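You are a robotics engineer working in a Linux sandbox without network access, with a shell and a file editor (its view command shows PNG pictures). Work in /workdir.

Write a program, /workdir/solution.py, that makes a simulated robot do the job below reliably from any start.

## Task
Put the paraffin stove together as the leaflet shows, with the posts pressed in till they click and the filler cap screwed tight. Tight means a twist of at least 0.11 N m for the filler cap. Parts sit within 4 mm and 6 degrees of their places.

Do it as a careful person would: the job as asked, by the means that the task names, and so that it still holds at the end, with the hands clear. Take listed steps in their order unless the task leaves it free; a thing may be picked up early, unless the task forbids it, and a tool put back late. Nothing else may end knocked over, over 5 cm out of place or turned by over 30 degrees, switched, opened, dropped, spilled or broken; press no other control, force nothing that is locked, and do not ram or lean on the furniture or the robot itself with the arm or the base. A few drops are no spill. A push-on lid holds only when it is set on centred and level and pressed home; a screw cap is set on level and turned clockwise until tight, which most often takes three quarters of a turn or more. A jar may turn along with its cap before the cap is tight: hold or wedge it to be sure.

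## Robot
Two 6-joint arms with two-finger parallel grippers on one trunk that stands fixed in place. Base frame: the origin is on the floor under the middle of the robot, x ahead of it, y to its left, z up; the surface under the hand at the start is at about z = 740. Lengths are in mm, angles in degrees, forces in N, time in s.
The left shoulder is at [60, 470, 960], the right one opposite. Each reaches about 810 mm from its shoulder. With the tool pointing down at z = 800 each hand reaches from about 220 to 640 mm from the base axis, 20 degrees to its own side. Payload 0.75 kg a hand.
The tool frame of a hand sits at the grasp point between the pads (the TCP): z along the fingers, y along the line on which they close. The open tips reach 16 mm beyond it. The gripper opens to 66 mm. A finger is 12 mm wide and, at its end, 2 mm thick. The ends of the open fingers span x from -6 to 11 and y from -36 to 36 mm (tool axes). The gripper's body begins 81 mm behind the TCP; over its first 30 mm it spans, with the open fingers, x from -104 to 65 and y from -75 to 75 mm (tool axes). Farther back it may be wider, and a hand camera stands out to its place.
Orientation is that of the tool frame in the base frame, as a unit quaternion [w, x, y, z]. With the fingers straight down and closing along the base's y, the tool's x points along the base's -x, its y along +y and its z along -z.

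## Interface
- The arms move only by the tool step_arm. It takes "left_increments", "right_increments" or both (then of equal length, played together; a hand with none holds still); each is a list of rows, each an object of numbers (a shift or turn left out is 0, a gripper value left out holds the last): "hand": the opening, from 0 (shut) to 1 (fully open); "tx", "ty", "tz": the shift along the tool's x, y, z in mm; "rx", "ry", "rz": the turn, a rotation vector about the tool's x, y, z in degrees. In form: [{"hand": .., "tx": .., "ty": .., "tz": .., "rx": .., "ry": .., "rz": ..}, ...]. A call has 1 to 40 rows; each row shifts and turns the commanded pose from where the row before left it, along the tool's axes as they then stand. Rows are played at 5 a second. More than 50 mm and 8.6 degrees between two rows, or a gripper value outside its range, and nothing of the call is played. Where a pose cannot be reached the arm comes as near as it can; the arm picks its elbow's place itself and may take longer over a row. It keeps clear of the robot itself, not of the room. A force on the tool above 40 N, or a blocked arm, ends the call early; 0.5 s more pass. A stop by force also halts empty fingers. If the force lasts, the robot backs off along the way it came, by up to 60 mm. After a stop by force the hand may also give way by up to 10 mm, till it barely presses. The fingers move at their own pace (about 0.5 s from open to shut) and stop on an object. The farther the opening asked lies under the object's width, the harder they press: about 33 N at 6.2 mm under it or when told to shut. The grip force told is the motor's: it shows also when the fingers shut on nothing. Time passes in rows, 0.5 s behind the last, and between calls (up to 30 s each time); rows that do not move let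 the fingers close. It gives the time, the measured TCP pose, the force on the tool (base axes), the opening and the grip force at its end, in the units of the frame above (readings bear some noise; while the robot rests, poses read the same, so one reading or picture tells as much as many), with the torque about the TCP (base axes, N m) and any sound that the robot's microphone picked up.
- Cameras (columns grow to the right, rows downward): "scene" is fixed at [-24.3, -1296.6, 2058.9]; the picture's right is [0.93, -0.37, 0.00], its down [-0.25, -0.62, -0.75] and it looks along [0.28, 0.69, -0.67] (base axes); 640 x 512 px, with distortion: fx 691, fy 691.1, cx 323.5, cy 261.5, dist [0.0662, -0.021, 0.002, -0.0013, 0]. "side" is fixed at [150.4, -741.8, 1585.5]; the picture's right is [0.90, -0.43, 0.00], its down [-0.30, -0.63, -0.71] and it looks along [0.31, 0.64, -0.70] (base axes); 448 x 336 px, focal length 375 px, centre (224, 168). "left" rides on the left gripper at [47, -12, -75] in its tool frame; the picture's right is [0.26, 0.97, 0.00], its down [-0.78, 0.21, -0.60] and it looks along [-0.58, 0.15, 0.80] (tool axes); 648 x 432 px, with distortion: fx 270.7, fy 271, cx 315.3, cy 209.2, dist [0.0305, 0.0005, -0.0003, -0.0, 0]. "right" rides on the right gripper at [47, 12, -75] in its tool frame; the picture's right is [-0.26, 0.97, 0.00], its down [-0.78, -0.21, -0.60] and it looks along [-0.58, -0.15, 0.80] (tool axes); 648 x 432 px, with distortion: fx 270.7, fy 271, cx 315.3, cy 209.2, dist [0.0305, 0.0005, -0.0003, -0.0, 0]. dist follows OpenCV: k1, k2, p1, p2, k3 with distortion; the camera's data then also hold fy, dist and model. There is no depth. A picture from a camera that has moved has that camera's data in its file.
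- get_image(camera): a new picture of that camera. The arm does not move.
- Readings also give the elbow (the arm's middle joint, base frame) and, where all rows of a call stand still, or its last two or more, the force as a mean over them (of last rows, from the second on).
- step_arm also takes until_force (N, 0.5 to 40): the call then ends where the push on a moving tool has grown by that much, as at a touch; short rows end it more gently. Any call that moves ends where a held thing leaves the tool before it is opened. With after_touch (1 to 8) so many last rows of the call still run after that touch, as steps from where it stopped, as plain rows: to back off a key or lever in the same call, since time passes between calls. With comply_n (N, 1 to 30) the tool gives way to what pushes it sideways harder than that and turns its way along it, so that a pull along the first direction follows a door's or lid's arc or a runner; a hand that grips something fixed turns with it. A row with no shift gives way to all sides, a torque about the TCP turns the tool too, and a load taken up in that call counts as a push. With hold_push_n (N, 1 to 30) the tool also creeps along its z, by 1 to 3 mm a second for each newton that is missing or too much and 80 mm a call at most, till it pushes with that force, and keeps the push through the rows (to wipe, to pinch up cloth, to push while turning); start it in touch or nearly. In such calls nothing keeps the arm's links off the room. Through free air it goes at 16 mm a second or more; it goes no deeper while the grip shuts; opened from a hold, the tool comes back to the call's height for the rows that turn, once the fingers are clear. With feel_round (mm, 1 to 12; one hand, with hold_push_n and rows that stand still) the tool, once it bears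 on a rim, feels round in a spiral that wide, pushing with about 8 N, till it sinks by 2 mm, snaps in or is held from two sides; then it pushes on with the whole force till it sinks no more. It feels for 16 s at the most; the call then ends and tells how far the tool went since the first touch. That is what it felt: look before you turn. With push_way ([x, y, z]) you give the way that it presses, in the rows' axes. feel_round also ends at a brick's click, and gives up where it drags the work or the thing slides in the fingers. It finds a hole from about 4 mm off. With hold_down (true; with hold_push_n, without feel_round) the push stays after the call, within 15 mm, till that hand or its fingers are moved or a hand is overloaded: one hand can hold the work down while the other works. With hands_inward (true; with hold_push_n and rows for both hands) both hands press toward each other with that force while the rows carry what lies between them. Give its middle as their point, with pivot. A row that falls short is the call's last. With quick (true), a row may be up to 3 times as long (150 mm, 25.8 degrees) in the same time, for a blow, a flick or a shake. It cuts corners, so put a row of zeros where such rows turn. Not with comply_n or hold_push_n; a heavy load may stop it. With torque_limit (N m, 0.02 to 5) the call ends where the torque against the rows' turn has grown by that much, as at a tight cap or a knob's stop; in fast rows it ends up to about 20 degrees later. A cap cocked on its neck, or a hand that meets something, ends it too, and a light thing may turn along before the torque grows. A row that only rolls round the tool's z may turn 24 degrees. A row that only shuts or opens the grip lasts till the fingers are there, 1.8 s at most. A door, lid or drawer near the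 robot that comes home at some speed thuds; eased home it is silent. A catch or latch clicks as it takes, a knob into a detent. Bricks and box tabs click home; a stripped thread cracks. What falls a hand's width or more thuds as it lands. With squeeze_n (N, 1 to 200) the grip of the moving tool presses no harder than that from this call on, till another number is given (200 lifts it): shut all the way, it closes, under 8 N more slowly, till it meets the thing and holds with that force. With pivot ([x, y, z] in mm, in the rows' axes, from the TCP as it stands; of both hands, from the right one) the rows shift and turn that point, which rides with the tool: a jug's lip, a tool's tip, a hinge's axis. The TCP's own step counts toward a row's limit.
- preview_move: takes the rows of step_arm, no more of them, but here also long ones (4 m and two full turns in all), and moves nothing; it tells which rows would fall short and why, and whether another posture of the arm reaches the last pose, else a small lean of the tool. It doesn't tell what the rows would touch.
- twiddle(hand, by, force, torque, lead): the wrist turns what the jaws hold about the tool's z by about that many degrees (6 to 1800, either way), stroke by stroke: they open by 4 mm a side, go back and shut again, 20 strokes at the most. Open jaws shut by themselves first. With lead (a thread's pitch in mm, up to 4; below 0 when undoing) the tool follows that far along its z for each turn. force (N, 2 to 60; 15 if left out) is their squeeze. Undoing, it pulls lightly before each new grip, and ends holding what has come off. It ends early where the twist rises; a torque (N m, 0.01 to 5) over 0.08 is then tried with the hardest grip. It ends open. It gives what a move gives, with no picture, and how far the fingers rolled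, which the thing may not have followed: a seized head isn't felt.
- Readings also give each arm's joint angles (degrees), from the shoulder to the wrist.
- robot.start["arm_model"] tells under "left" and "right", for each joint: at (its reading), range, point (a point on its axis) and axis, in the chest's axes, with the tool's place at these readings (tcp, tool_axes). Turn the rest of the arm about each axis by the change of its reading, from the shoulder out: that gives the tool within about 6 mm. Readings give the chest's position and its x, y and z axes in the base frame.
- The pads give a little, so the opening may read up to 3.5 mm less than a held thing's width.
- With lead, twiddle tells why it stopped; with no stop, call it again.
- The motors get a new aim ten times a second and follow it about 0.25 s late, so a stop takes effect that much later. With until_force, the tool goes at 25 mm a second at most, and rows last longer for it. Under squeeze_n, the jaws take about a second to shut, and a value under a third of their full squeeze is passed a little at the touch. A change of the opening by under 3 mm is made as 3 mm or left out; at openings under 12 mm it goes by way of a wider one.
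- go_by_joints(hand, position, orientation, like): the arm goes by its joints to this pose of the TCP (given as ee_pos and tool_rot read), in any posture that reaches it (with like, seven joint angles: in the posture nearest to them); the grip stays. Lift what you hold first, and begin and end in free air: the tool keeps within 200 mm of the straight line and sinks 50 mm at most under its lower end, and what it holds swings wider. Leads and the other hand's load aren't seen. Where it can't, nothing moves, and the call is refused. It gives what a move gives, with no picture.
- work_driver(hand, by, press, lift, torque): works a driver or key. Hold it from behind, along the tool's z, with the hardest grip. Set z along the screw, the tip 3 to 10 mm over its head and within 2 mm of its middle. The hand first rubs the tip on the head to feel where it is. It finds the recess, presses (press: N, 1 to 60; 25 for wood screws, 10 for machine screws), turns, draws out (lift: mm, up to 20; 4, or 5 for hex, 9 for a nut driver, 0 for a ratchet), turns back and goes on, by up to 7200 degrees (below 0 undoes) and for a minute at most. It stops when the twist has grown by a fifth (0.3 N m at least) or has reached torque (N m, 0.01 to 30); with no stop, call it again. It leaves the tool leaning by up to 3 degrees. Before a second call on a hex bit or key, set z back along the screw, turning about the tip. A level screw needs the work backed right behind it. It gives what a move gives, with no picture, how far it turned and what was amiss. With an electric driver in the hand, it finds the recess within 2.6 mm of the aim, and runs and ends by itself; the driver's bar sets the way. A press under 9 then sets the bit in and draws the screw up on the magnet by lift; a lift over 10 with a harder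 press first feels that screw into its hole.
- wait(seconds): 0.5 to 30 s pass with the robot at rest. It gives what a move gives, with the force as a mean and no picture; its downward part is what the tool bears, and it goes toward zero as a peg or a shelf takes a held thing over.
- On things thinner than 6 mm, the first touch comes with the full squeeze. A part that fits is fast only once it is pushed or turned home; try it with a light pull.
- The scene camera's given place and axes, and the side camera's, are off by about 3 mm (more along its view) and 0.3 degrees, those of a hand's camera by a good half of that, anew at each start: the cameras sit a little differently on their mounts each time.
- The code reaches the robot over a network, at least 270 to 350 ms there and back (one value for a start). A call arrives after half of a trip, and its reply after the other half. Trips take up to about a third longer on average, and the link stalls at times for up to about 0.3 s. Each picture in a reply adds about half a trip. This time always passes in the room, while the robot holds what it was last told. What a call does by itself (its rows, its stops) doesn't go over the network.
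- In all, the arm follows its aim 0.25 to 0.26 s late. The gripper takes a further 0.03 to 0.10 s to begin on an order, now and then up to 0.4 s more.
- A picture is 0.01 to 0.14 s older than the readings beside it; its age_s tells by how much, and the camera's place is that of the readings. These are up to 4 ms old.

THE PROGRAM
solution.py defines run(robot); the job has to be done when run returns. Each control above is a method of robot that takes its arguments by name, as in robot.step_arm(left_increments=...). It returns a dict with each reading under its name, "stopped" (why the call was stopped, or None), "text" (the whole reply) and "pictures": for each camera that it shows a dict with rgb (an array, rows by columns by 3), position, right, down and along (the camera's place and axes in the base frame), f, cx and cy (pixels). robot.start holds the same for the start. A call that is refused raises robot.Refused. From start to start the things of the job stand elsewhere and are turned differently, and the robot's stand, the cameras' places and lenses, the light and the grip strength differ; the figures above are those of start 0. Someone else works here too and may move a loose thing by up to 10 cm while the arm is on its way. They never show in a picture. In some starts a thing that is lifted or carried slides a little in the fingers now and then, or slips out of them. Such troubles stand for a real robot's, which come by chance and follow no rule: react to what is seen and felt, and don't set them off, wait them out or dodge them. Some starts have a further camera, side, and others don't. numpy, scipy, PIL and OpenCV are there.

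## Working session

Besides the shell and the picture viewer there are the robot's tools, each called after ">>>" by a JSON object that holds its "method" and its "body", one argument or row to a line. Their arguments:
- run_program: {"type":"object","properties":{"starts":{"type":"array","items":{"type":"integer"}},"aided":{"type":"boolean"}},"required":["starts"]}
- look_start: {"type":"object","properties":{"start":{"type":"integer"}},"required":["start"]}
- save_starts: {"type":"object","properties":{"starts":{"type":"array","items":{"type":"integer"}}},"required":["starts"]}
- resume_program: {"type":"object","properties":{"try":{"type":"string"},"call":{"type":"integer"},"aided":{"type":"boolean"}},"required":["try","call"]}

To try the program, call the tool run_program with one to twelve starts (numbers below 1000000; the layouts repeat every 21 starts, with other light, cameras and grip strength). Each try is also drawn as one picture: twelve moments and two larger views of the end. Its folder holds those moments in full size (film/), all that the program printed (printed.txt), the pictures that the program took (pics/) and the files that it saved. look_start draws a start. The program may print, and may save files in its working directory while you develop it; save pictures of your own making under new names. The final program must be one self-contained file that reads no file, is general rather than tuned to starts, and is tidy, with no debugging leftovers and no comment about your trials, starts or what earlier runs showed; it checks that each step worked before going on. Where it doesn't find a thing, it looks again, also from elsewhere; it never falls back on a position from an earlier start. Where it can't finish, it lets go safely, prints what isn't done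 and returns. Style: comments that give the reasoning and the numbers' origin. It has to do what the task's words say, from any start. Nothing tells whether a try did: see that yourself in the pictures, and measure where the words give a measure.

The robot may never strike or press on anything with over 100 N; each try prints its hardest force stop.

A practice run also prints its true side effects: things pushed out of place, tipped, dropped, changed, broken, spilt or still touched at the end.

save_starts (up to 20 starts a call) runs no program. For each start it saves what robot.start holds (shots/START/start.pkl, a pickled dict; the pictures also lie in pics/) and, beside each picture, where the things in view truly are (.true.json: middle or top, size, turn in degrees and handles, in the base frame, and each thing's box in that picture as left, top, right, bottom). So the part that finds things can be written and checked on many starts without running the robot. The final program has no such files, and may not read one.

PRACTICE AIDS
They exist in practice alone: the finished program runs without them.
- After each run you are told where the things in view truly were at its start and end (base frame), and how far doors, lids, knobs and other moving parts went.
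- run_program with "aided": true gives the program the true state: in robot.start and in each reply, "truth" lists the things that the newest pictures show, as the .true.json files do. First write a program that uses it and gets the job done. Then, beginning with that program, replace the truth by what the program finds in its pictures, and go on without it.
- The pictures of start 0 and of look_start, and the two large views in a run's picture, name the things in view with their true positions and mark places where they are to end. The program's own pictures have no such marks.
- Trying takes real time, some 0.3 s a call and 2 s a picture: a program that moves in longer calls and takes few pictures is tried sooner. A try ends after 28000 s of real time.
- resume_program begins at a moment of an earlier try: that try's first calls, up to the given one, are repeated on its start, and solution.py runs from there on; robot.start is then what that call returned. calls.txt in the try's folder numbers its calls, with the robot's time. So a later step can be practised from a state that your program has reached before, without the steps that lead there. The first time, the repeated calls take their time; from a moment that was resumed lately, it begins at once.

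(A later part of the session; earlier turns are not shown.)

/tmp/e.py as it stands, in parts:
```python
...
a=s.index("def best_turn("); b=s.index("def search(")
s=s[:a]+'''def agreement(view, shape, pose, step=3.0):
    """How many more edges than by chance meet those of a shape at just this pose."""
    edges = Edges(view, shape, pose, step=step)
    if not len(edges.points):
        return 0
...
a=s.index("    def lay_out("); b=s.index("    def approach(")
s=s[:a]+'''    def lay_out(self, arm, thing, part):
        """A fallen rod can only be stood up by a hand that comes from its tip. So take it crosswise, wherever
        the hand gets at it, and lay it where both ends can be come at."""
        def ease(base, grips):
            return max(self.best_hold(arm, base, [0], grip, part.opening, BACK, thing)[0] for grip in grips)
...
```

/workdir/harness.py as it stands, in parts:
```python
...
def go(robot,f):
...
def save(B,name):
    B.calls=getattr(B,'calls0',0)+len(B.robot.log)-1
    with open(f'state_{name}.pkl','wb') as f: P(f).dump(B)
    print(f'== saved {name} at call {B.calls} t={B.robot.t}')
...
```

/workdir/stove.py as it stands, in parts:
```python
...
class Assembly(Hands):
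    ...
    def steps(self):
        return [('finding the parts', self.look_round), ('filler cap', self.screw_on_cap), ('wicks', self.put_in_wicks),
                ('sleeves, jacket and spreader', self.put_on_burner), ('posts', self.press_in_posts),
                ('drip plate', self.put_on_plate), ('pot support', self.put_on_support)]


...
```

>>> {"method": "run_program", "body": {
  "starts": [59,60,61,62,63,64,65,66,67,68,69,70]
}}

```text
start 59: the program ran to its end; ended at 960 s after 440 calls; force stops 0; side effects: none; picture: runs/061_start59/film.png
truly, at the start (base frame, mm): stove tank middle [458.0, 45.0, 790.0], turned -90.0 degrees; wick middle [576.0, 305.0, 803.0], turned -87.0 degrees; wick middle [578.0, 271.0, 803.0], turned -87.0 degrees; wick middle [579.0, 237.0, 803.0], turned -87.0 degrees; wick middle [581.0, 203.0, 803.0], turned -87.0 degrees; wick middle [612.0, 306.0, 803.0], turned -87.0 degrees; wick middle [614.0, 272.0, 803.0], turned -87.0 degrees; wick middle [615.0, 239.0, 803.0], turned -87.0 degrees; wick middle [617.0, 205.0, 803.0], turned -87.0 degrees; narrow sleeve middle [397.0, -179.0, 780.0], turned -116.0 degrees; wide sleeve middle [642.0, -336.0, 780.0], turned -85.0 degrees; heat jacket middle [548.0, -177.0, 780.0], turned -82.0 degrees; flame spreader middle [304.0, -167.0, 752.0], turned -78.0 degrees; drip plate middle [407.0, 360.0, 748.0], turned -86.0 degrees; pot support middle [364.0, -375.0, 756.0], turned -88.0 degrees; post middle [657.0, 429.0, 814.0], turned -72.0 degrees
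truly, at the end (base frame, mm): stove tank middle [459.0, 46.0, 790.0], turned -90.0 degrees; wick middle [494.0, 60.0, 803.0], turned -75.0 degrees; wick middle [474.0, 81.0, 803.0], turned -87.0 degrees; wick middle [444.0, 81.0, 803.0], turned -70.0 degrees; wick middle [424.0, 31.0, 803.0], turned -108.0 degrees; wick middle [424.0, 60.0, 803.0], turned -80.0 degrees; wick middle [444.0, 11.0, 803.0], turned -92.0 degrees; wick middle [474.0, 11.0, 803.0], turned -109.0 degrees; wick middle [494.0, 31.0, 803.0], turned -109.0 degrees; narrow sleeve middle [460.0, 46.0, 872.0], turned -146.0 degrees; wide sleeve middle [460.0, 47.0, 872.0], turned -16.0 degrees; heat jacket middle [460.0, 47.0, 872.0], turned -107.0 degrees; flame spreader middle [460.0, 47.0, 916.0], turned 61.0 degrees; drip plate middle [407.0, 360.0, 748.0], turned -86.0 degrees; pot support middle [364.0, -375.0, 756.0], turned -88.0 degrees; post middle [657.0, 427.0, 814.0], turned -73.0 degrees
Trying again, as the left hand has no free way.
Trying again, as the left hand has no free way.
Trying again, as the left hand has no free way.
Trying again, as the left hand has no free way.
Trying again, as the left hand has no free way.
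Trying again, as the left hand has no free way.
Trying again, as the left hand has no free way.
Stopped, as the left hand has no free way. Not done: posts; drip plate; pot support.

start 60: the program ran to its end; ended at 1191 s after 556 calls; force stops 0; side effects: none; picture: runs/061_start60/film.png
truly, at the start (base frame, mm): stove tank middle [489.0, 24.0, 790.0], turned -84.0 degrees; wick middle [581.0, 311.0, 803.0], turned -99.0 degrees; wick middle [575.0, 278.0, 803.0], turned -99.0 degrees; wick middle [570.0, 244.0, 803.0], turned -99.0 degrees; wick middle [564.0, 211.0, 803.0], turned -99.0 degrees; wick middle [616.0, 305.0, 803.0], turned -99.0 degrees; wick middle [611.0, 272.0, 803.0], turned -99.0 degrees; wick middle [605.0, 238.0, 803.0], turned -99.0 degrees; wick middle [600.0, 205.0, 803.0], turned -99.0 degrees; narrow sleeve middle [394.0, -158.0, 780.0], turned -88.0 degrees; wide sleeve middle [582.0, -367.0, 780.0], turned -110.0 degrees; heat jacket middle [566.0, -213.0, 780.0], turned -83.0 degrees; flame spreader middle [297.0, -142.0, 752.0], turned -84.0 degrees; drip plate middle [378.0, 306.0, 748.0], turned -92.0 degrees; pot support middle [360.0, -312.0, 756.0], turned -87.0 degrees; post middle [562.0, 452.0, 814.0], turned -90.0 degrees
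truly, at the end (base frame, mm): stove tank middle [490.0, 26.0, 790.0], turned -84.0 degrees; wick middle [524.0, 45.0, 803.0], turned -84.0 degrees; wick middle [501.0, 63.0, 803.0], turned -86.0 degrees; wick middle [473.0, 60.0, 803.0], turned -114.0 degrees; wick middle [454.0, 37.0, 803.0], turned -104.0 degrees; wick middle [457.0, 8.0, 803.0], turned -115.0 degrees; wick middle [479.0, -10.0, 803.0], turned -99.0 degrees; wick middle [508.0, -7.0, 803.0], turned -85.0 degrees; wick middle [527.0, 16.0, 803.0], turned -114.0 degrees; narrow sleeve middle [491.0, 27.0, 872.0], turned 177.0 degrees; wide sleeve middle [492.0, 28.0, 872.0], turned -150.0 degrees; heat jacket middle [492.0, 27.0, 872.0], turned -88.0 degrees; flame spreader middle [491.0, 29.0, 916.0], turned 152.0 degrees; drip plate middle [489.0, 27.0, 926.0], turned 156.0 degrees; pot support middle [491.0, 26.0, 937.0], turned -175.0 degrees; post middle [588.0, 37.0, 864.0], turned -96.0 degrees
The stove is put together.

start 61: the program ran to its end; ended at 1172 s after 557 calls; force stops 0; side effects: none; picture: runs/061_start61/film.png
truly, at the start (base frame, mm): stove tank middle [491.0, 40.0, 790.0], turned -93.0 degrees; wick middle [582.0, 318.0, 803.0], turned -90.0 degrees; wick middle [582.0, 284.0, 803.0], turned -90.0 degrees; wick middle [582.0, 250.0, 803.0], turned -90.0 degrees; wick middle [582.0, 216.0, 803.0], turned -90.0 degrees; wick middle [618.0, 318.0, 803.0], turned -90.0 degrees; wick middle [618.0, 284.0, 803.0], turned -90.0 degrees; wick middle [618.0, 250.0, 803.0], turned -90.0 degrees; wick middle [618.0, 216.0, 803.0], turned -90.0 degrees; narrow sleeve middle [421.0, -172.0, 780.0], turned -91.0 degrees; wide sleeve middle [560.0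, -390.0, 780.0], turned -75.0 degrees; heat jacket middle [549.0, -212.0, 780.0], turned -87.0 degrees; flame spreader middle [337.0, -156.0, 752.0], turned -109.0 degrees; drip plate middle [381.0, 347.0, 748.0], turned -83.0 degrees; pot support middle [362.0, -318.0, 756.0], turned -85.0 degrees; post middle [716.0, 429.0, 814.0], turned -106.0 degrees
truly, at the end (base frame, mm): stove tank middle [492.0, 39.0, 790.0], turned -94.0 degrees; wick middle [528.0, 51.0, 803.0], turned -82.0 degrees; wick middle [508.0, 73.0, 803.0], turned -84.0 degrees; wick middle [479.0, 75.0, 803.0], turned -64.0 degrees; wick middle [456.0, 27.0, 803.0], turned -104.0 degrees; wick middle [475.0, 5.0, 803.0], turned -77.0 degrees; wick middle [504.0, 3.0, 803.0], turned -82.0 degrees; wick middle [526.0, 23.0, 803.0], turned -115.0 degrees; narrow sleeve middle [492.0, 40.0, 872.0], turned 25.0 degrees; wide sleeve middle [491.0, 40.0, 872.0], turned 32.0 degrees; heat jacket middle [493.0, 39.0, 872.0], turned -105.0 degrees; flame spreader middle [492.0, 40.0, 916.0], turned 15.0 degrees; drip plate middle [491.0, 40.0, 926.0], turned 146.0 degrees; pot support middle [490.0, 40.0, 937.0], turned 178.0 degrees; post middle [438.0, -43.0, 864.0], turned -135.0 degrees; post middle [448.0, 127.0, 864.0], turned 165.0 degrees
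The stove is put together.

start 62: the program ran to its end; ended at 1253 s after 603 calls; force stops 0; side effects: none; picture: runs/061_start62/film.png
truly, at the start (base frame, mm): stove tank middle [482.0, 41.0, 790.0], turned -93.0 degrees; wick middle [583.0, 313.0, 803.0], turned -81.0 degrees; wick middle [588.0, 280.0, 803.0], turned -81.0 degrees; wick middle [593.0, 246.0, 803.0], turned -81.0 degrees; wick middle [598.0, 212.0, 803.0], turned -81.0 degrees; wick middle [618.0, 319.0, 803.0], turned -81.0 degrees; wick middle [623.0, 285.0, 803.0], turned -81.0 degrees; wick middle [629.0, 252.0, 803.0], turned -81.0 degrees; wick middle [634.0, 218.0, 803.0], turned -81.0 degrees; narrow sleeve middle [429.0, -162.0, 780.0], turned -79.0 degrees; wide sleeve middle [531.0, -397.0, 780.0], turned -87.0 degrees; heat jacket middle [545.0, -195.0, 780.0], turned -90.0 degrees; flame spreader middle [336.0, -138.0, 752.0], turned -87.0 degrees; drip plate middle [385.0, 322.0, 748.0], turned -96.0 degrees; pot support middle [356.0, -340.0, 756.0], turned -99.0 degrees; post middle [621.0, 474.0, 814.0], turned -122.0 degrees
truly, at the end (base frame, mm): stove tank middle [486.0, 40.0, 790.0], turned -93.0 degrees; wick middle [522.0, 52.0, 803.0], turned -48.0 degrees; wick middle [502.0, 74.0, 803.0], turned -85.0 degrees; wick middle [474.0, 76.0, 803.0], turned -62.0 degrees; wick middle [470.0, 6.0, 803.0], turned -112.0 degrees; wick middle [452.0, 57.0, 803.0], turned -84.0 degrees; wick middle [450.0, 27.0, 803.0], turned -102.0 degrees; wick middle [498.0, 4.0, 803.0], turned -91.0 degrees; wick middle [521.0, 23.0, 803.0], turned -105.0 degrees; narrow sleeve middle [486.0, 41.0, 872.0], turned 18.0 degrees; wide sleeve middle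 [488.0, 40.0, 872.0], turned -149.0 degrees; heat jacket middle [486.0, 41.0, 872.0], turned -43.0 degrees; flame spreader middle [486.0, 41.0, 916.0], turned 160.0 degrees; drip plate middle [485.0, 41.0, 926.0], turned -93.0 degrees; pot support middle [485.0, 40.0, 937.0], turned 178.0 degrees; post middle [433.0, -42.0, 864.0], turned -143.0 degrees
Trying again, as the filler cap did not go in.
Trying again, as the wide sleeve is not where it should be.
Trying again, as the heat jacket did not go in.
The stove is put together.

start 63: the program ran to its end; ended at 1698 s after 803 calls; force stops 0; side effects: none; picture: runs/061_start63/film.png
truly, at the start (base frame, mm): stove tank middle [494.0, 38.0, 790.0], turned -94.0 degrees; wick middle [569.0, 321.0, 803.0], turned -96.0 degrees; wick middle [565.0, 287.0, 803.0], turned -96.0 degrees; wick middle [562.0, 253.0, 803.0], turned -96.0 degrees; wick middle [559.0, 219.0, 803.0], turned -96.0 degrees; wick middle [604.0, 317.0, 803.0], turned -96.0 degrees; wick middle [601.0, 283.0, 803.0], turned -96.0 degrees; wick middle [598.0, 249.0, 803.0], turned -96.0 degrees; wick middle [594.0, 216.0, 803.0], turned -96.0 degrees; narrow sleeve middle [385.0, -161.0, 780.0], turned -94.0 degrees; wide sleeve middle [548.0, -320.0, 780.0], turned -76.0 degrees; heat jacket middle [544.0, -176.0, 780.0], turned -90.0 degrees; flame spreader middle [292.0, -81.0, 752.0], turned -85.0 degrees; drip plate middle [366.0, 308.0, 748.0], turned -89.0 degrees; pot support middle [359.0, -334.0, 756.0], turned -92.0 degrees; post middle [622.0, 465.0, 814.0], turned -95.0 degrees
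truly, at the end (base frame, mm): stove tank middle [304.0, 349.0, 807.0], turned -59.0 degrees; wick middle [327.0, 379.0, 820.0], turned -47.0 degrees; wick middle [299.0, 386.0, 820.0], turned -47.0 degrees; wick middle [274.0, 371.0, 820.0], turned -28.0 degrees; wick middle [267.0, 343.0, 820.0], turned -73.0 degrees; wick middle [282.0, 318.0, 820.0], turned -44.0 degrees; wick middle [310.0, 311.0, 820.0], turned -44.0 degrees; wick middle [335.0, 326.0, 820.0], turned -43.0 degrees; wick middle [342.0, 354.0, 820.0], turned -83.0 degrees; narrow sleeve middle [304.0, 349.0, 889.0], turned 62.0 degrees; wide sleeve middle [306.0, 349.0, 889.0], turned -105.0 degrees; heat jacket middle [304.0, 349.0, 889.0], turned -45.0 degrees; flame spreader middle [303.0, 350.0, 933.0], turned -140.0 degrees; drip plate middle [367.0, 312.0, 748.0], turned -90.0 degrees; pot support middle [359.0, -334.0, 756.0], turned -92.0 degrees; post middle [622.0, 464.0, 814.0], turned -96.0 degrees
Trying again, as the post did not go in.
Trying again, as the post did not go in.
Trying again, as the tank is not where it should be.
Trying again, as stopped in row 18 (left hand): the held thing left the tool; the commanded pose is now the measured one.
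Trying again, as the tank was not found.
Trying again, as the tank was not found.
Trying again, as the tank was not found.
Stopped, as the tank was not found. Not done: posts; drip plate; pot support.

start 64: the program ran to its end; ended at 1140 s after 550 calls; force stops 0; side effects: none; picture: runs/061_start64/film.png
truly, at the start (base frame, mm): stove tank middle [487.0, 19.0, 790.0], turned -85.0 degrees; wick middle [579.0, 300.0, 803.0], turned -103.0 degrees; wick middle [571.0, 266.0, 803.0], turned -103.0 degrees; wick middle [563.0, 233.0, 803.0], turned -103.0 degrees; wick middle [555.0, 200.0, 803.0], turned -103.0 degrees; wick middle [614.0, 291.0, 803.0], turned -103.0 degrees; wick middle [606.0, 258.0, 803.0], turned -103.0 degrees; wick middle [598.0, 225.0, 803.0], turned -103.0 degrees; wick middle [591.0, 192.0, 803.0], turned -103.0 degrees; narrow sleeve middle [426.0, -158.0, 780.0], turned -98.0 degrees; wide sleeve middle [536.0, -373.0, 780.0], turned -116.0 degrees; heat jacket middle [564.0, -200.0, 780.0], turned -90.0 degrees; flame spreader middle [315.0, -161.0, 752.0], turned -96.0 degrees; drip plate middle [384.0, 316.0, 748.0], turned -96.0 degrees; pot support middle [357.0, -307.0, 756.0], turned -88.0 degrees; post middle [697.0, 435.0, 814.0], turned -79.0 degrees
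truly, at the end (base frame, mm): stove tank middle [488.0, 18.0, 790.0], turned -85.0 degrees; wick middle [522.0, 36.0, 803.0], turned -86.0 degrees; wick middle [500.0, 55.0, 803.0], turned -86.0 degrees; wick middle [471.0, 52.0, 803.0], turned -116.0 degrees; wick middle [452.0, 30.0, 803.0], turned -106.0 degrees; wick middle [455.0, 1.0, 803.0], turned -100.0 degrees; wick middle [476.0, -18.0, 803.0], turned -101.0 degrees; wick middle [506.0, -16.0, 803.0], turned -88.0 degrees; wick middle [524.0, 7.0, 803.0], turned -117.0 degrees; narrow sleeve middle [489.0, 19.0, 872.0], turned -84.0 degrees; wide sleeve middle [489.0, 20.0, 872.0], turned -158.0 degrees; heat jacket middle [489.0, 19.0, 872.0], turned -99.0 degrees; flame spreader middle [489.0, 20.0, 916.0], turned 129.0 degrees; drip plate middle [487.0, 19.0, 926.0], turned -85.0 degrees; pot support middle [489.0, 17.0, 937.0], turned -176.0 degrees; post middle [586.0, 26.0, 864.0], turned -104.0 degrees
The stove is put together.

start 65: the program ran to its end; ended at 1169 s after 556 calls; force stops 0; side effects: none; picture: runs/061_start65/film.png
truly, at the start (base frame, mm): stove tank middle [511.0, 29.0, 790.0], turned -99.0 degrees; wick middle [552.0, 307.0, 803.0], turned -91.0 degrees; wick middle [551.0, 273.0, 803.0], turned -91.0 degrees; wick middle [551.0, 239.0, 803.0], turned -91.0 degrees; wick middle [551.0, 205.0, 803.0], turned -91.0 degrees; wick middle [588.0, 307.0, 803.0], turned -91.0 degrees; wick middle [587.0, 273.0, 803.0], turned -91.0 degrees; wick middle [587.0, 239.0, 803.0], turned -91.0 degrees; wick middle [587.0, 205.0, 803.0], turned -91.0 degrees; narrow sleeve middle [423.0, -165.0, 780.0], turned -72.0 degrees; wide sleeve middle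 [545.0, -336.0, 780.0], turned -86.0 degrees; heat jacket middle [545.0, -197.0, 780.0], turned -91.0 degrees; flame spreader middle [314.0, -152.0, 752.0], turned -120.0 degrees; drip plate middle [385.0, 361.0, 748.0], turned -83.0 degrees; pot support middle [358.0, -323.0, 756.0], turned -95.0 degrees; post middle [605.0, 454.0, 814.0], turned -97.0 degrees
truly, at the end (base frame, mm): stove tank middle [512.0, 29.0, 790.0], turned -99.0 degrees; wick middle [549.0, 38.0, 803.0], turned -81.0 degrees; wick middle [532.0, 62.0, 803.0], turned -85.0 degrees; wick middle [503.0, 66.0, 803.0], turned -71.0 degrees; wick middle [475.0, 20.0, 803.0], turned -117.0 degrees; wick middle [479.0, 49.0, 803.0], turned -80.0 degrees; wick middle [492.0, -4.0, 803.0], turned -87.0 degrees; wick middle [521.0, -8.0, 803.0], turned -88.0 degrees; wick middle [545.0, 9.0, 803.0], turned -122.0 degrees; narrow sleeve middle [512.0, 30.0, 872.0], turned 38.0 degrees; wide sleeve middle [512.0, 31.0, 872.0], turned -128.0 degrees; heat jacket middle [512.0, 30.0, 872.0], turned -112.0 degrees; flame spreader middle [511.0, 31.0, 916.0], turned 103.0 degrees; drip plate middle [511.0, 31.0, 926.0], turned 141.0 degrees; pot support middle [511.0, 28.0, 937.0], turned 172.0 degrees; post middle [450.0, -47.0, 864.0], turned -171.0 degrees
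Trying again, as the fingers missed the heat jacket.
The stove is put together.

start 66: the program ran to its end; ended at 1200 s after 577 calls; force stops 0; side effects: none; picture: runs/061_start66/film.png
truly, at the start (base frame, mm): stove tank middle [519.0, 25.0, 790.0], turned -88.0 degrees; wick middle [591.0, 290.0, 803.0], turned -76.0 degrees; wick middle [599.0, 257.0, 803.0], turned -76.0 degrees; wick middle [607.0, 224.0, 803.0], turned -76.0 degrees; wick middle [615.0, 191.0, 803.0], turned -76.0 degrees; wick middle [626.0, 299.0, 803.0], turned -76.0 degrees; wick middle [634.0, 266.0, 803.0], turned -76.0 degrees; wick middle [642.0, 233.0, 803.0], turned -76.0 degrees; wick middle [650.0, 200.0, 803.0], turned -76.0 degrees; narrow sleeve middle [317.0, -59.0, 780.0], turned -91.0 degrees; wide sleeve middle [565.0, -340.0, 780.0], turned -92.0 degrees; heat jacket middle [564.0, -189.0, 780.0], turned -95.0 degrees; flame spreader middle [352.0, -155.0, 752.0], turned -84.0 degrees; drip plate middle [407.0, 339.0, 748.0], turned -90.0 degrees; pot support middle [356.0, -313.0, 756.0], turned -84.0 degrees; post middle [630.0, 449.0, 814.0], turned -121.0 degrees
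truly, at the end (base frame, mm): stove tank middle [522.0, 24.0, 790.0], turned -88.0 degrees; wick middle [556.0, 40.0, 803.0], turned -77.0 degrees; wick middle [535.0, 59.0, 803.0], turned -84.0 degrees; wick middle [486.0, 37.0, 803.0], turned -78.0 degrees; wick middle [508.0, -11.0, 803.0], turned -96.0 degrees; wick middle [537.0, -11.0, 803.0], turned -90.0 degrees; wick middle [557.0, 10.0, 803.0], turned -99.0 degrees; narrow sleeve middle [522.0, 24.0, 872.0], turned -20.0 degrees; wide sleeve middle [523.0, 24.0, 872.0], turned 0.0 degrees; heat jacket middle [522.0, 25.0, 872.0], turned -51.0 degrees; flame spreader middle [523.0, 25.0, 916.0], turned 27.0 degrees; drip plate middle [520.0, 24.0, 926.0], turned 152.0 degrees; pot support middle [521.0, 24.0, 937.0], turned -178.0 degrees; post middle [475.0, -62.0, 864.0], turned -90.0 degrees; post middle [470.0, 107.0, 864.0], turned 170.0 degrees; post middle [619.0, 27.0, 864.0], turned 141.0 degrees
Trying again, as the filler cap did not go in.
The stove is put together.

start 67: the program ran to its end; ended at 1243 s after 583 calls; force stops 0; side effects: none; picture: runs/061_start67/film.png
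truly, at the start (base frame, mm): stove tank middle [494.0, 19.0, 790.0], turned -87.0 degrees; wick middle [577.0, 304.0, 803.0], turned -96.0 degrees; wick middle [573.0, 270.0, 803.0], turned -96.0 degrees; wick middle [570.0, 236.0, 803.0], turned -96.0 degrees; wick middle [566.0, 203.0, 803.0], turned -96.0 degrees; wick middle [612.0, 300.0, 803.0], turned -96.0 degrees; wick middle [609.0, 267.0, 803.0], turned -96.0 degrees; wick middle [605.0, 233.0, 803.0], turned -96.0 degrees; wick middle [602.0, 199.0, 803.0], turned -96.0 degrees; narrow sleeve middle [422.0, -185.0, 780.0], turned -109.0 degrees; wide sleeve middle [594.0, -372.0, 780.0], turned -113.0 degrees; heat jacket middle [572.0, -202.0, 780.0], turned -87.0 degrees; flame spreader middle [327.0, -163.0, 752.0], turned -99.0 degrees; drip plate middle [382.0, 334.0, 748.0], turned -98.0 degrees; pot support middle [357.0, -348.0, 756.0], turned -95.0 degrees; post middle [582.0, 438.0, 814.0], turned -89.0 degrees
truly, at the end (base frame, mm): stove tank middle [495.0, 18.0, 790.0], turned -86.0 degrees; wick middle [459.0, 30.0, 803.0], turned -99.0 degrees; wick middle [531.0, 6.0, 803.0], turned -117.0 degrees; narrow sleeve middle [496.0, 17.0, 872.0], turned 5.0 degrees; wide sleeve middle [495.0, 19.0, 872.0], turned -34.0 degrees; heat jacket middle [494.0, 19.0, 872.0], turned -11.0 degrees; flame spreader middle [495.0, 18.0, 916.0], turned 25.0 degrees; drip plate middle [494.0, 18.0, 926.0], turned -86.0 degrees; pot support middle [495.0, 19.0, 937.0], turned -175.0 degrees; post middle [593.0, 24.0, 864.0], turned -38.0 degrees; post middle [440.0, 99.0, 864.0], turned -78.0 degrees; post middle [451.0, -70.0, 864.0], turned -39.0 degrees; filler cap middle [400.0, 11.0, 805.0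], turned -59.0 degrees; post block middle [582.0, 406.0, 760.0], turned -89.0 degrees; wick block middle [587.0, 252.0, 760.0], turned -95.0 degrees
Trying again, as the heat jacket is not where it should be.
Trying again, as the pot support is not seated.
The stove is put together.

start 68: the program ran to its end; ended at 1186 s after 563 calls; force stops 1, the hardest at 40 N; side effects: none; picture: runs/061_start68/film.png
truly, at the start (base frame, mm): stove tank middle [488.0, 28.0, 790.0], turned -87.0 degrees; wick middle [559.0, 293.0, 803.0], turned -71.0 degrees; wick middle [570.0, 261.0, 803.0], turned -71.0 degrees; wick middle [581.0, 229.0, 803.0], turned -71.0 degrees; wick middle [592.0, 197.0, 803.0], turned -71.0 degrees; wick middle [593.0, 305.0, 803.0], turned -71.0 degrees; wick middle [604.0, 273.0, 803.0], turned -71.0 degrees; wick middle [615.0, 240.0, 803.0], turned -71.0 degrees; wick middle [626.0, 208.0, 803.0], turned -71.0 degrees; narrow sleeve middle [408.0, -161.0, 780.0], turned -79.0 degrees; wide sleeve middle [545.0, -387.0, 780.0], turned -111.0 degrees; heat jacket middle [543.0, -211.0, 780.0], turned -95.0 degrees; flame spreader middle [312.0, -154.0, 752.0], turned -101.0 degrees; drip plate middle [391.0, 352.0, 748.0], turned -90.0 degrees; pot support middle [356.0, -328.0, 756.0], turned -85.0 degrees; post middle [608.0, 473.0, 814.0], turned -113.0 degrees
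truly, at the end (base frame, mm): stove tank middle [491.0, 28.0, 790.0], turned -86.0 degrees; narrow sleeve middle [491.0, 29.0, 872.0], turned -155.0 degrees; wide sleeve middle [490.0, 29.0, 872.0], turned -175.0 degrees; heat jacket middle [492.0, 29.0, 872.0], turned -104.0 degrees; flame spreader middle [491.0, 30.0, 916.0], turned 134.0 degrees; drip plate middle [490.0, 28.0, 926.0], turned -87.0 degrees; pot support middle [492.0, 27.0, 937.0], turned -177.0 degrees; post middle [447.0, -60.0, 864.0], turned -74.0 degrees; post middle [436.0, 109.0, 864.0], turned 163.0 degrees; post middle [588.0, 34.0, 864.0], turned 95.0 degrees; filler cap middle [396.0, 22.0, 805.0], turned -28.0 degrees; wick block middle [592.0, 251.0, 760.0], turned -71.0 degrees; post block middle [595.0, 443.0, 760.0], turned -113.0 degrees
Trying again, as stopped in row 1 (left hand): the force on the tool passed its limit at 40 N (the readings are from after the stop); the commanded pose is now the measured one.
The stove is put together.

start 69: the program ran to its end; ended at 1159 s after 552 calls; force stops 0; side effects: none; picture: runs/061_start69/film.png
truly, at the start (base frame, mm): stove tank middle [467.0, 40.0, 790.0], turned -92.0 degrees; wick middle [619.0, 303.0, 803.0], turned -89.0 degrees; wick middle [619.0, 269.0, 803.0], turned -89.0 degrees; wick middle [620.0, 235.0, 803.0], turned -89.0 degrees; wick middle [621.0, 201.0, 803.0], turned -89.0 degrees; wick middle [655.0, 303.0, 803.0], turned -89.0 degrees; wick middle [655.0, 269.0, 803.0], turned -89.0 degrees; wick middle [656.0, 235.0, 803.0], turned -89.0 degrees; wick middle [657.0, 201.0, 803.0], turned -89.0 degrees; narrow sleeve middle [411.0, -146.0, 780.0], turned -90.0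 degrees; wide sleeve middle [537.0, -377.0, 780.0], turned -106.0 degrees; heat jacket middle [556.0, -206.0, 780.0], turned -91.0 degrees; flame spreader middle [311.0, -142.0, 752.0], turned -108.0 degrees; drip plate middle [390.0, 345.0, 748.0], turned -82.0 degrees; pot support middle [354.0, -321.0, 756.0], turned -85.0 degrees; post middle [581.0, 450.0, 814.0], turned -76.0 degrees
truly, at the end (base frame, mm): stove tank middle [469.0, 39.0, 790.0], turned -92.0 degrees; wick middle [505.0, 52.0, 803.0], turned -83.0 degrees; wick middle [485.0, 73.0, 803.0], turned -82.0 degrees; wick middle [456.0, 74.0, 803.0], turned -72.0 degrees; wick middle [434.0, 26.0, 803.0], turned -111.0 degrees; wick middle [435.0, 55.0, 803.0], turned -91.0 degrees; wick middle [453.0, 4.0, 803.0], turned -114.0 degrees; wick middle [482.0, 3.0, 803.0], turned -113.0 degrees; wick middle [504.0, 23.0, 803.0], turned -124.0 degrees; narrow sleeve middle [469.0, 39.0, 872.0], turned -171.0 degrees; wide sleeve middle [468.0, 39.0, 872.0], turned -139.0 degrees; heat jacket middle [470.0, 39.0, 872.0], turned -97.0 degrees; flame spreader middle [470.0, 41.0, 916.0], turned 121.0 degrees; drip plate middle [468.0, 39.0, 926.0], turned -93.0 degrees; pot support middle [467.0, 38.0, 937.0], turned 178.0 degrees; post middle [567.0, 34.0, 864.0], turned -41.0 degrees
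Trying again, as the wick did not go in.
The stove is put together.

start 70: the program ran to its end; ended at 1228 s after 576 calls; force stops 0; side effects: none; picture: runs/061_start70/film.png
truly, at the start (base frame, mm): stove tank middle [513.0, 39.0, 790.0], turned -86.0 degrees; wick middle [585.0, 315.0, 803.0], turned -85.0 degrees; wick middle [588.0, 281.0, 803.0], turned -85.0 degrees; wick middle [591.0, 247.0, 803.0], turned -85.0 degrees; wick middle [594.0, 213.0, 803.0], turned -85.0 degrees; wick middle [620.0, 318.0, 803.0], turned -85.0 degrees; wick middle [624.0, 284.0, 803.0], turned -85.0 degrees; wick middle [627.0, 251.0, 803.0], turned -85.0 degrees; wick middle [630.0, 217.0, 803.0], turned -85.0 degrees; narrow sleeve middle [402.0, -189.0, 780.0], turned -70.0 degrees; wide sleeve middle [584.0, -339.0, 780.0], turned -97.0 degrees; heat jacket middle [568.0, -192.0, 780.0], turned -90.0 degrees; flame spreader middle [293.0, -142.0, 752.0], turned -116.0 degrees; drip plate middle [392.0, 369.0, 748.0], turned -98.0 degrees; pot support middle [362.0, -362.0, 756.0], turned -85.0 degrees; post middle [629.0, 455.0, 814.0], turned -105.0 degrees
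truly, at the end (base frame, mm): stove tank middle [516.0, 37.0, 790.0], turned -86.0 degrees; wick middle [550.0, 54.0, 803.0], turned -76.0 degrees; wick middle [528.0, 74.0, 803.0], turned -86.0 degrees; wick middle [499.0, 71.0, 803.0], turned -66.0 degrees; wick middle [482.0, 20.0, 803.0], turned -100.0 degrees; wick middle [480.0, 49.0, 803.0], turned -84.0 degrees; wick middle [504.0, 1.0, 803.0], turned -87.0 degrees; wick middle [533.0, 3.0, 803.0], turned -87.0 degrees; wick middle [552.0, 25.0, 803.0], turned -103.0 degrees; narrow sleeve middle [516.0, 36.0, 872.0], turned 149.0 degrees; wide sleeve middle [518.0, 37.0, 872.0], turned -142.0 degrees; heat jacket middle [516.0, 38.0, 872.0], turned -44.0 degrees; flame spreader middle [516.0, 37.0, 916.0], turned 103.0 degrees; drip plate middle [515.0, 39.0, 926.0], turned 154.0 degrees; pot support middle [518.0, 37.0, 937.0], turned 94.0 degrees; post middle [474.0, -51.0, 864.0], turned -73.0 degrees
Trying again, as the narrow sleeve is not where it should be.
The stove is put together.
```

```bash
cd /workdir && cat runs/061_start63/printed.txt | tail -20; wc -l runs/061_start63/calls.txt runs/061_start59/calls.txt; sed -n '425,500p' runs/061_start63/calls.txt | cut -c1-200; ls runs/061_start63 runs/061_start63/film
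```

```text
Trying again, as the post did not go in.
Trying again, as the post did not go in.
Trying again, as the tank is not where it should be.
Trying again, as stopped in row 18 (left hand): the held thing left the tool; the commanded pose is now the measured one.
Trying again, as the tank was not found.
Trying again, as the tank was not found.
Trying again, as the tank was not found.
Stopped, as the tank was not found. Not done: posts; drip plate; pot support.
  803 runs/061_start63/calls.txt
  440 runs/061_start59/calls.txt
 1243 total
425 896.1 s step_arm
426 897.3 s step_arm
427 898.5 s step_arm
428 899.7 s step_arm
429 900.9 s step_arm
430 902.1 s step_arm
431 903.3 s step_arm
432 905.0 s step_arm
433 906.2 s step_arm
434 907.4 s step_arm
435 908.8 s step_arm
436 911.2 s step_arm
437 916.6 s step_arm
438 922.1 s step_arm
439 922.4 s get_image
440 925.0 s step_arm
441 926.2 s step_arm
442 928.8 s step_arm
443 933.7 s step_arm
444 934.5 s get_image
445 935.0 s get_image
446 937.6 s step_arm
447 938.8 s step_arm
448 940.0 s step_arm
449 941.2 s step_arm
450 942.5 s step_arm
451 943.7 s step_arm
452 944.9 s step_arm
453 946.9 s step_arm
454 948.6 s step_arm
455 949.4 s get_image
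456 949.9 s get_image
457 953.0 s step_arm
458 954.4 s step_arm
459 955.6 s step_arm
460 956.8 s step_arm
461 958.0 s step_arm
462 959.2 s step_arm
463 960.4 s step_arm
464 961.6 s step_arm
465 962.8 s step_arm
466 965.0 s step_arm
467 966.8 s step_arm
468 967.5 s get_image
469 968.0 s get_image
470 971.7 s step_arm
471 974.1 s step_arm
472 978.0 s step_arm
473 982.8 s step_arm
474 986.9 s step_arm
475 987.2 s get_image
476 990.2 s step_arm
477 990.5 s get_image
478 993.6 s step_arm
479 993.9 s get_image
480 1001.0 s step_arm
481 1001.3 s get_image
482 1004.4 s step_arm
483 1004.7 s get_image
484 1007.9 s step_arm
485 1008.2 s get_image
486 1013.3 s step_arm
487 1013.6 s get_image
488 1016.6 s step_arm
489 1016.9 s get_image
490 1020.0 s step_arm
491 1020.2 s get_image
492 1025.8 s step_arm
493 1026.0 s get_image
494 1029.3 s step_arm
495 1029.6 s get_image
496 1032.8 s step_arm
497 1033.1 s get_image
498 1038.8 s step_arm
499 1039.1 s get_image
500 1042.1 s step_arm
runs/061_start63:
calls.txt
film
film.png
pics
printed.txt
solution.py

runs/061_start63/film:
00_0s.png
01_56s.png
02_93s.png
03_183s.png
04_258s.png
05_406s.png
06_560s.png
07_821s.png
08_965s.png
09_1192s.png
10_1396s.png
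11_1698s.png
```

View /workdir/runs/061_start63/film.png

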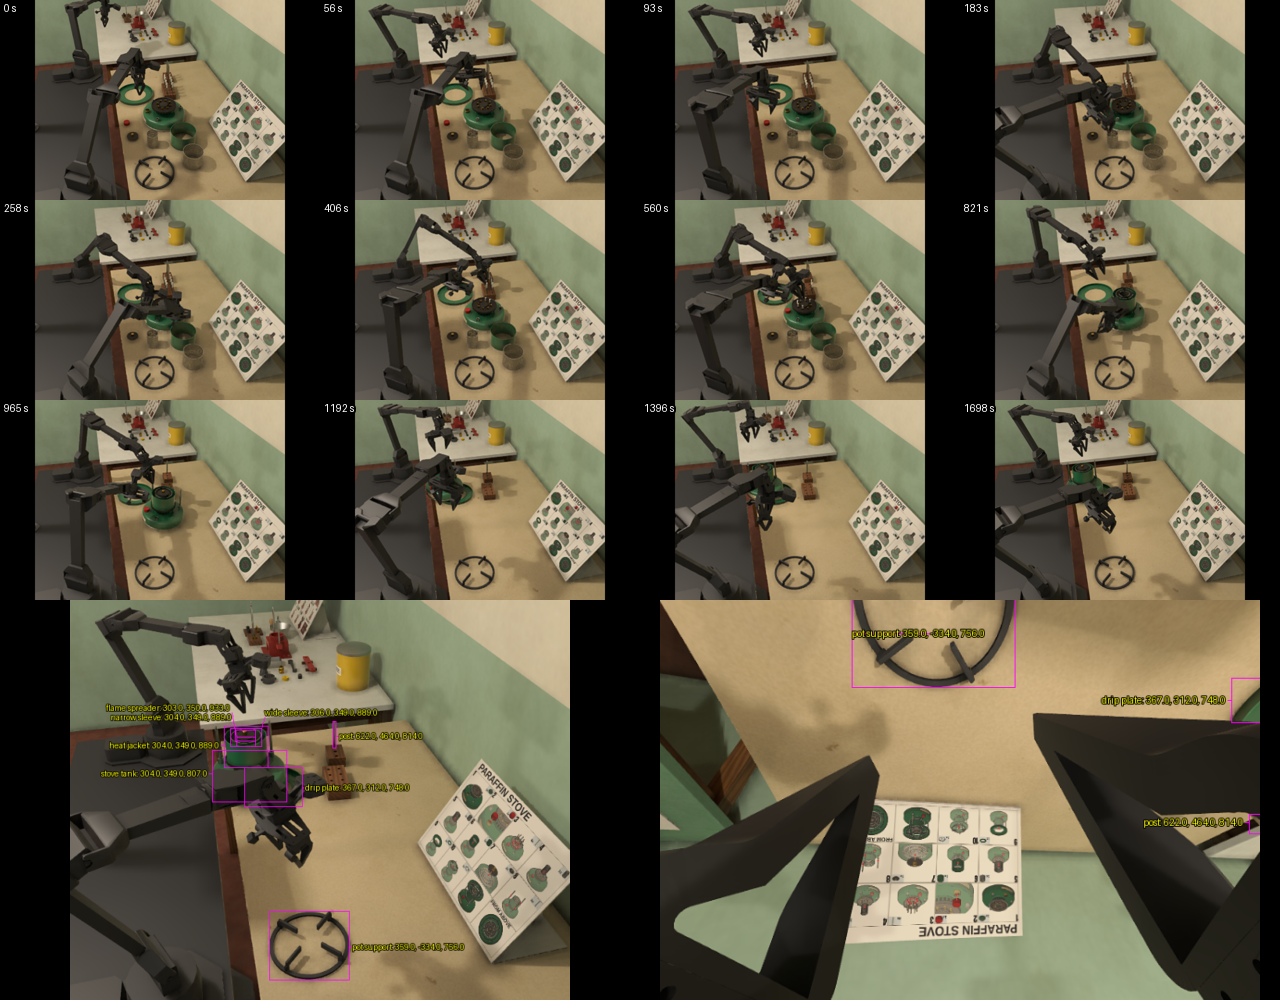

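View /workdir/runs/061_start59/film.png

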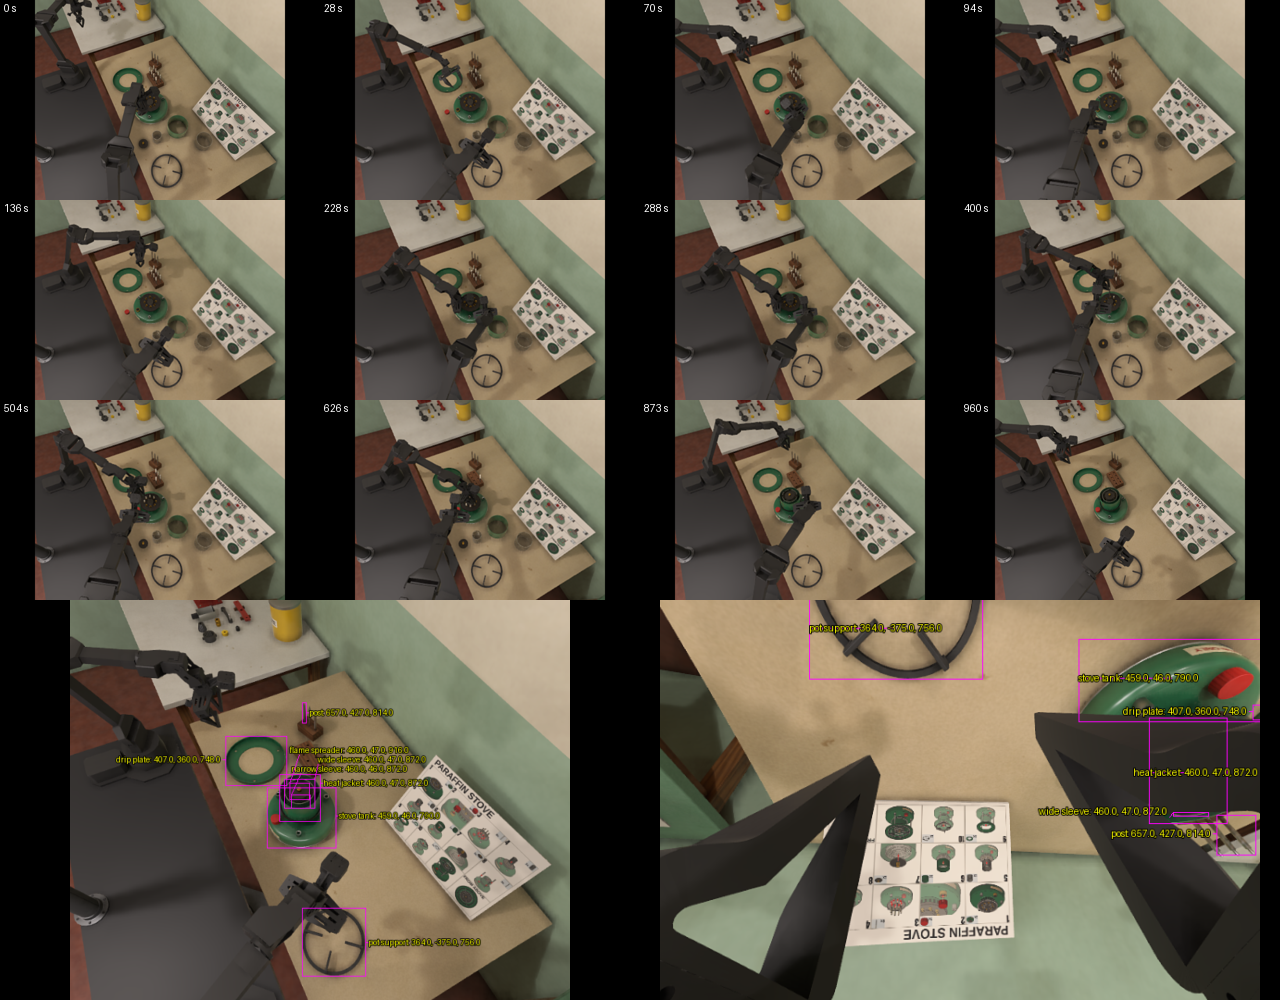

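```bash
cd /workdir && python3 - <<'E'
import glob,cv2,numpy as np
d='runs/061_start63'
calls=[l.split() for l in open(d+'/calls.txt')]
g=[int(c[0]) for c in calls if c[-1]=='get_image']
f=sorted(glob.glob(d+'/pics/*.png'),key=lambda p:int(p.split('/')[-1].split('_')[0])); f=f[len(f)-len(g):]
m=dict(zip(g,f)); ims=[]
for c in (439,444,445,455,456,468,469,475):
    im=cv2.imread(m[c]); cv2.putText(im,f'{c} {m[c][-12:]}',(5,20),0,.6,(0,255,255),2); ims.append(im)
ims.append(ims[0]*0)
cv2.imwrite('v/a.png',np.vstack([np.hstack(ims[i:i+3]) for i in (0,3,6)]))
print([m[c] for c in (444,445,455,456,468,469)])
E
sed -n '405,440p' runs/061_start59/calls.txt | tr '\n' ';'; grep -h "heard" runs/060*/dev.txt | sed 's/.*heard/heard/' | sort | uniq -c | sort -rn | head
```

```text
['runs/061_start63/pics/495_right.png', 'runs/061_start63/pics/496_left.png', 'runs/061_start63/pics/506_right.png', 'runs/061_start63/pics/507_left.png', 'runs/061_start63/pics/520_right.png', 'runs/061_start63/pics/521_left.png']
405 856.8 s step_arm;406 858.2 s step_arm;407 860.6 s step_arm;408 861.0 s get_image;409 861.5 s get_image;410 866.8 s step_arm;411 872.5 s step_arm;412 872.9 s get_image;413 875.6 s step_arm;414 876.8 s step_arm;415 879.5 s step_arm;416 885.2 s step_arm;417 891.4 s step_arm;418 897.5 s step_arm;419 903.5 s step_arm;420 910.2 s step_arm;421 916.0 s step_arm;422 922.0 s step_arm;423 928.4 s step_arm;424 933.2 s step_arm;425 934.4 s step_arm;426 935.6 s step_arm;427 936.9 s step_arm;428 938.1 s step_arm;429 939.5 s step_arm;430 940.8 s step_arm;431 942.0 s step_arm;432 943.2 s step_arm;433 944.4 s step_arm;434 945.6 s step_arm;435 946.9 s step_arm;436 948.1 s step_arm;437 950.5 s step_arm;438 953.4 s step_arm;439 958.0 s step_arm;440 959.7 s step_arm;     22 heard: snap']
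      3 heard: thud']
      1 heard: thud', 'stopped in row 11 (right hand): the held thing left the tool; the commanded pose is now the measured one']
```

View /workdir/v/a.png

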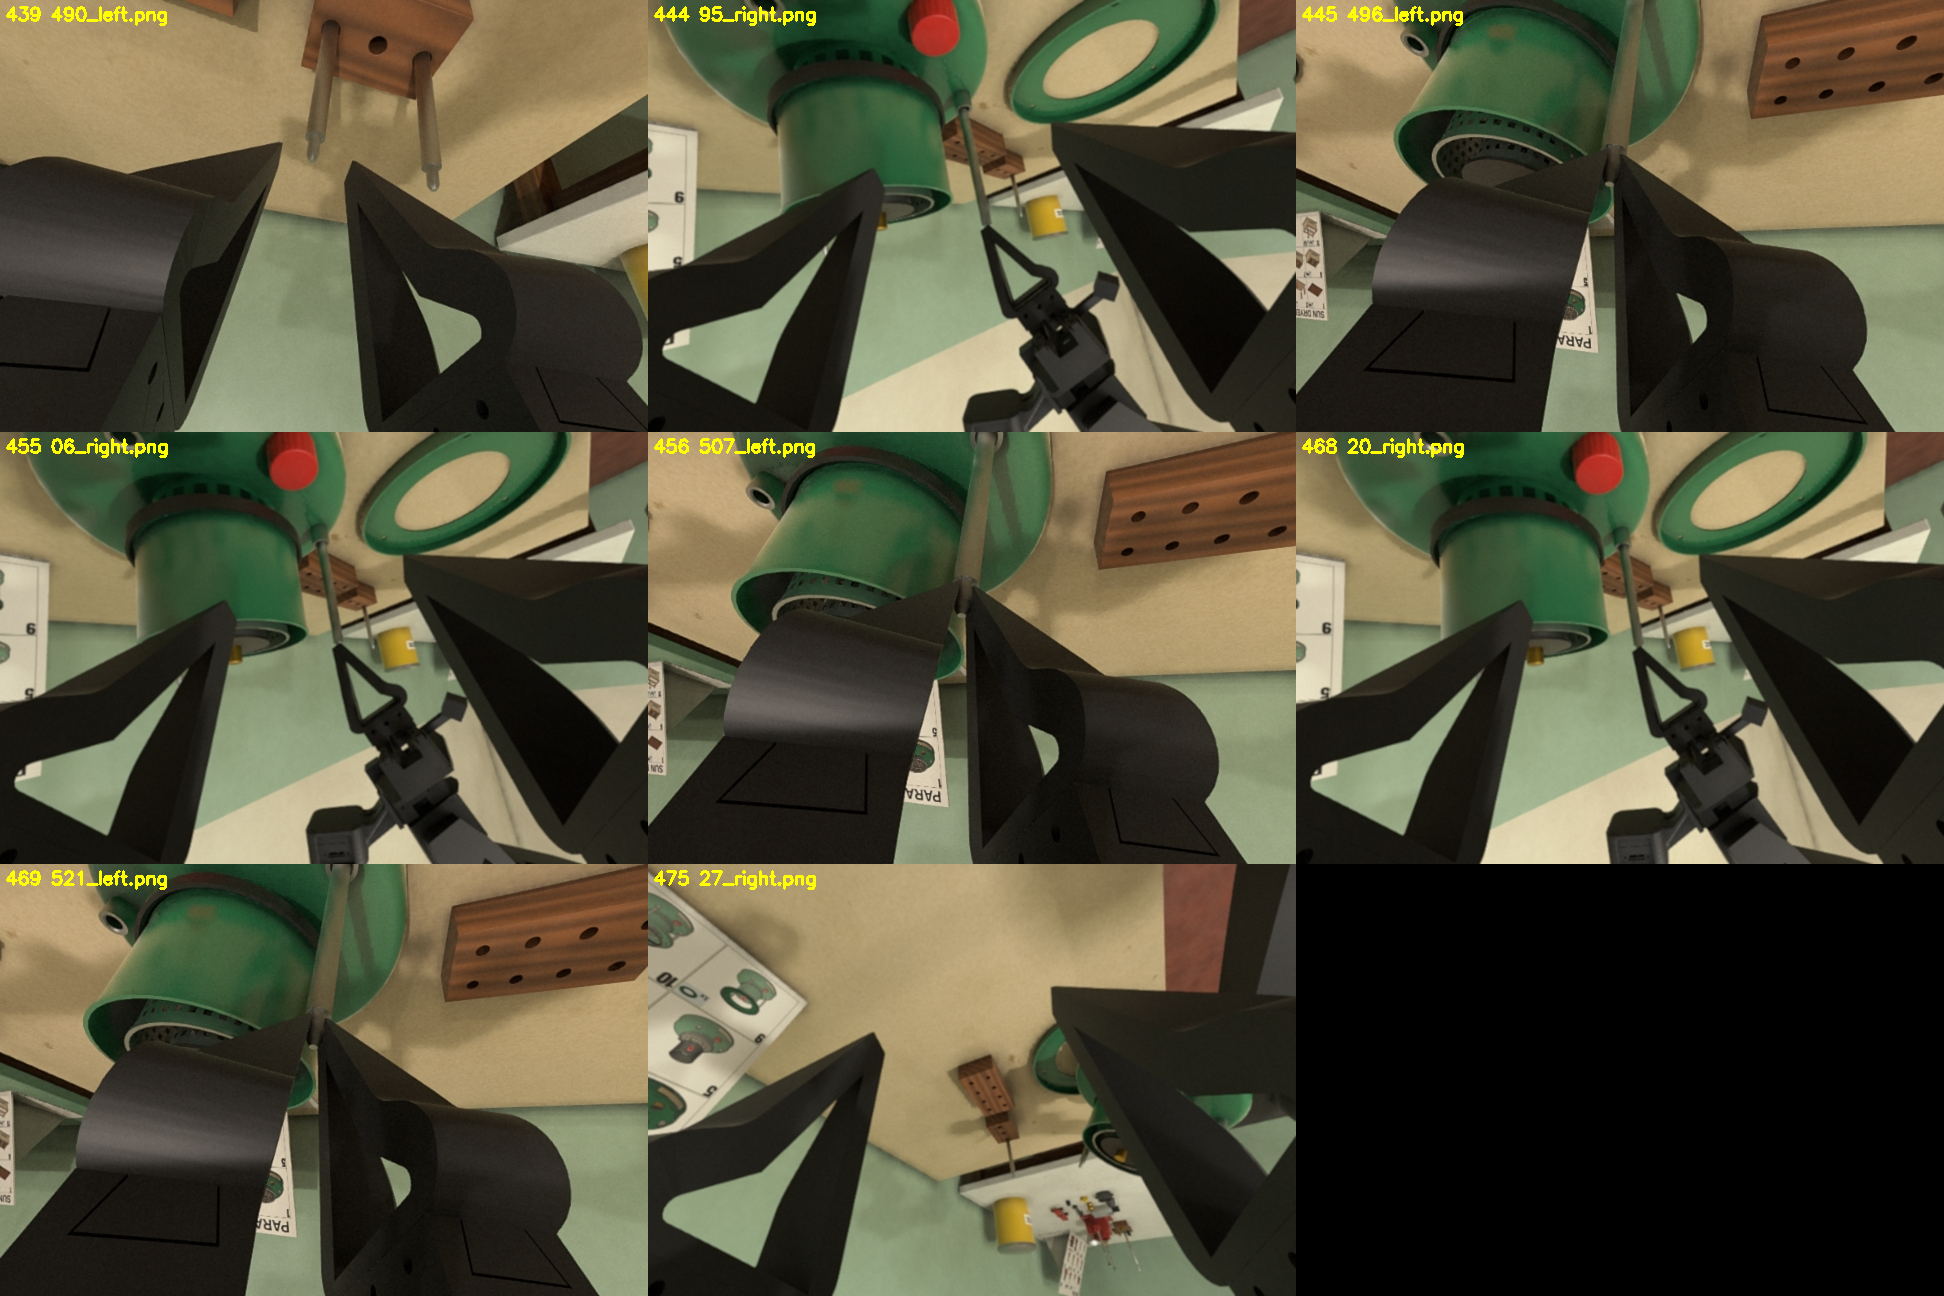

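```bash
cd /workdir && cp solution.py final_061.py && cat > solution.py <<'E'
import sys; sys.path.insert(0,'/workdir')
from harness import *
def job(r):
    B=S.Assembly(r); p0=B.persist
    for k,(name,step) in enumerate(B.steps()[:5]):
        if k==4: B.persist=lambda a,*x,attempts=3:p0(a,*x,attempts=3)
        try: step()
        finally:
            if k==4: del B.persist
        save(B,'s%d'%k)
def run(robot): go(robot,job)
E
```

```text
(no output)
```

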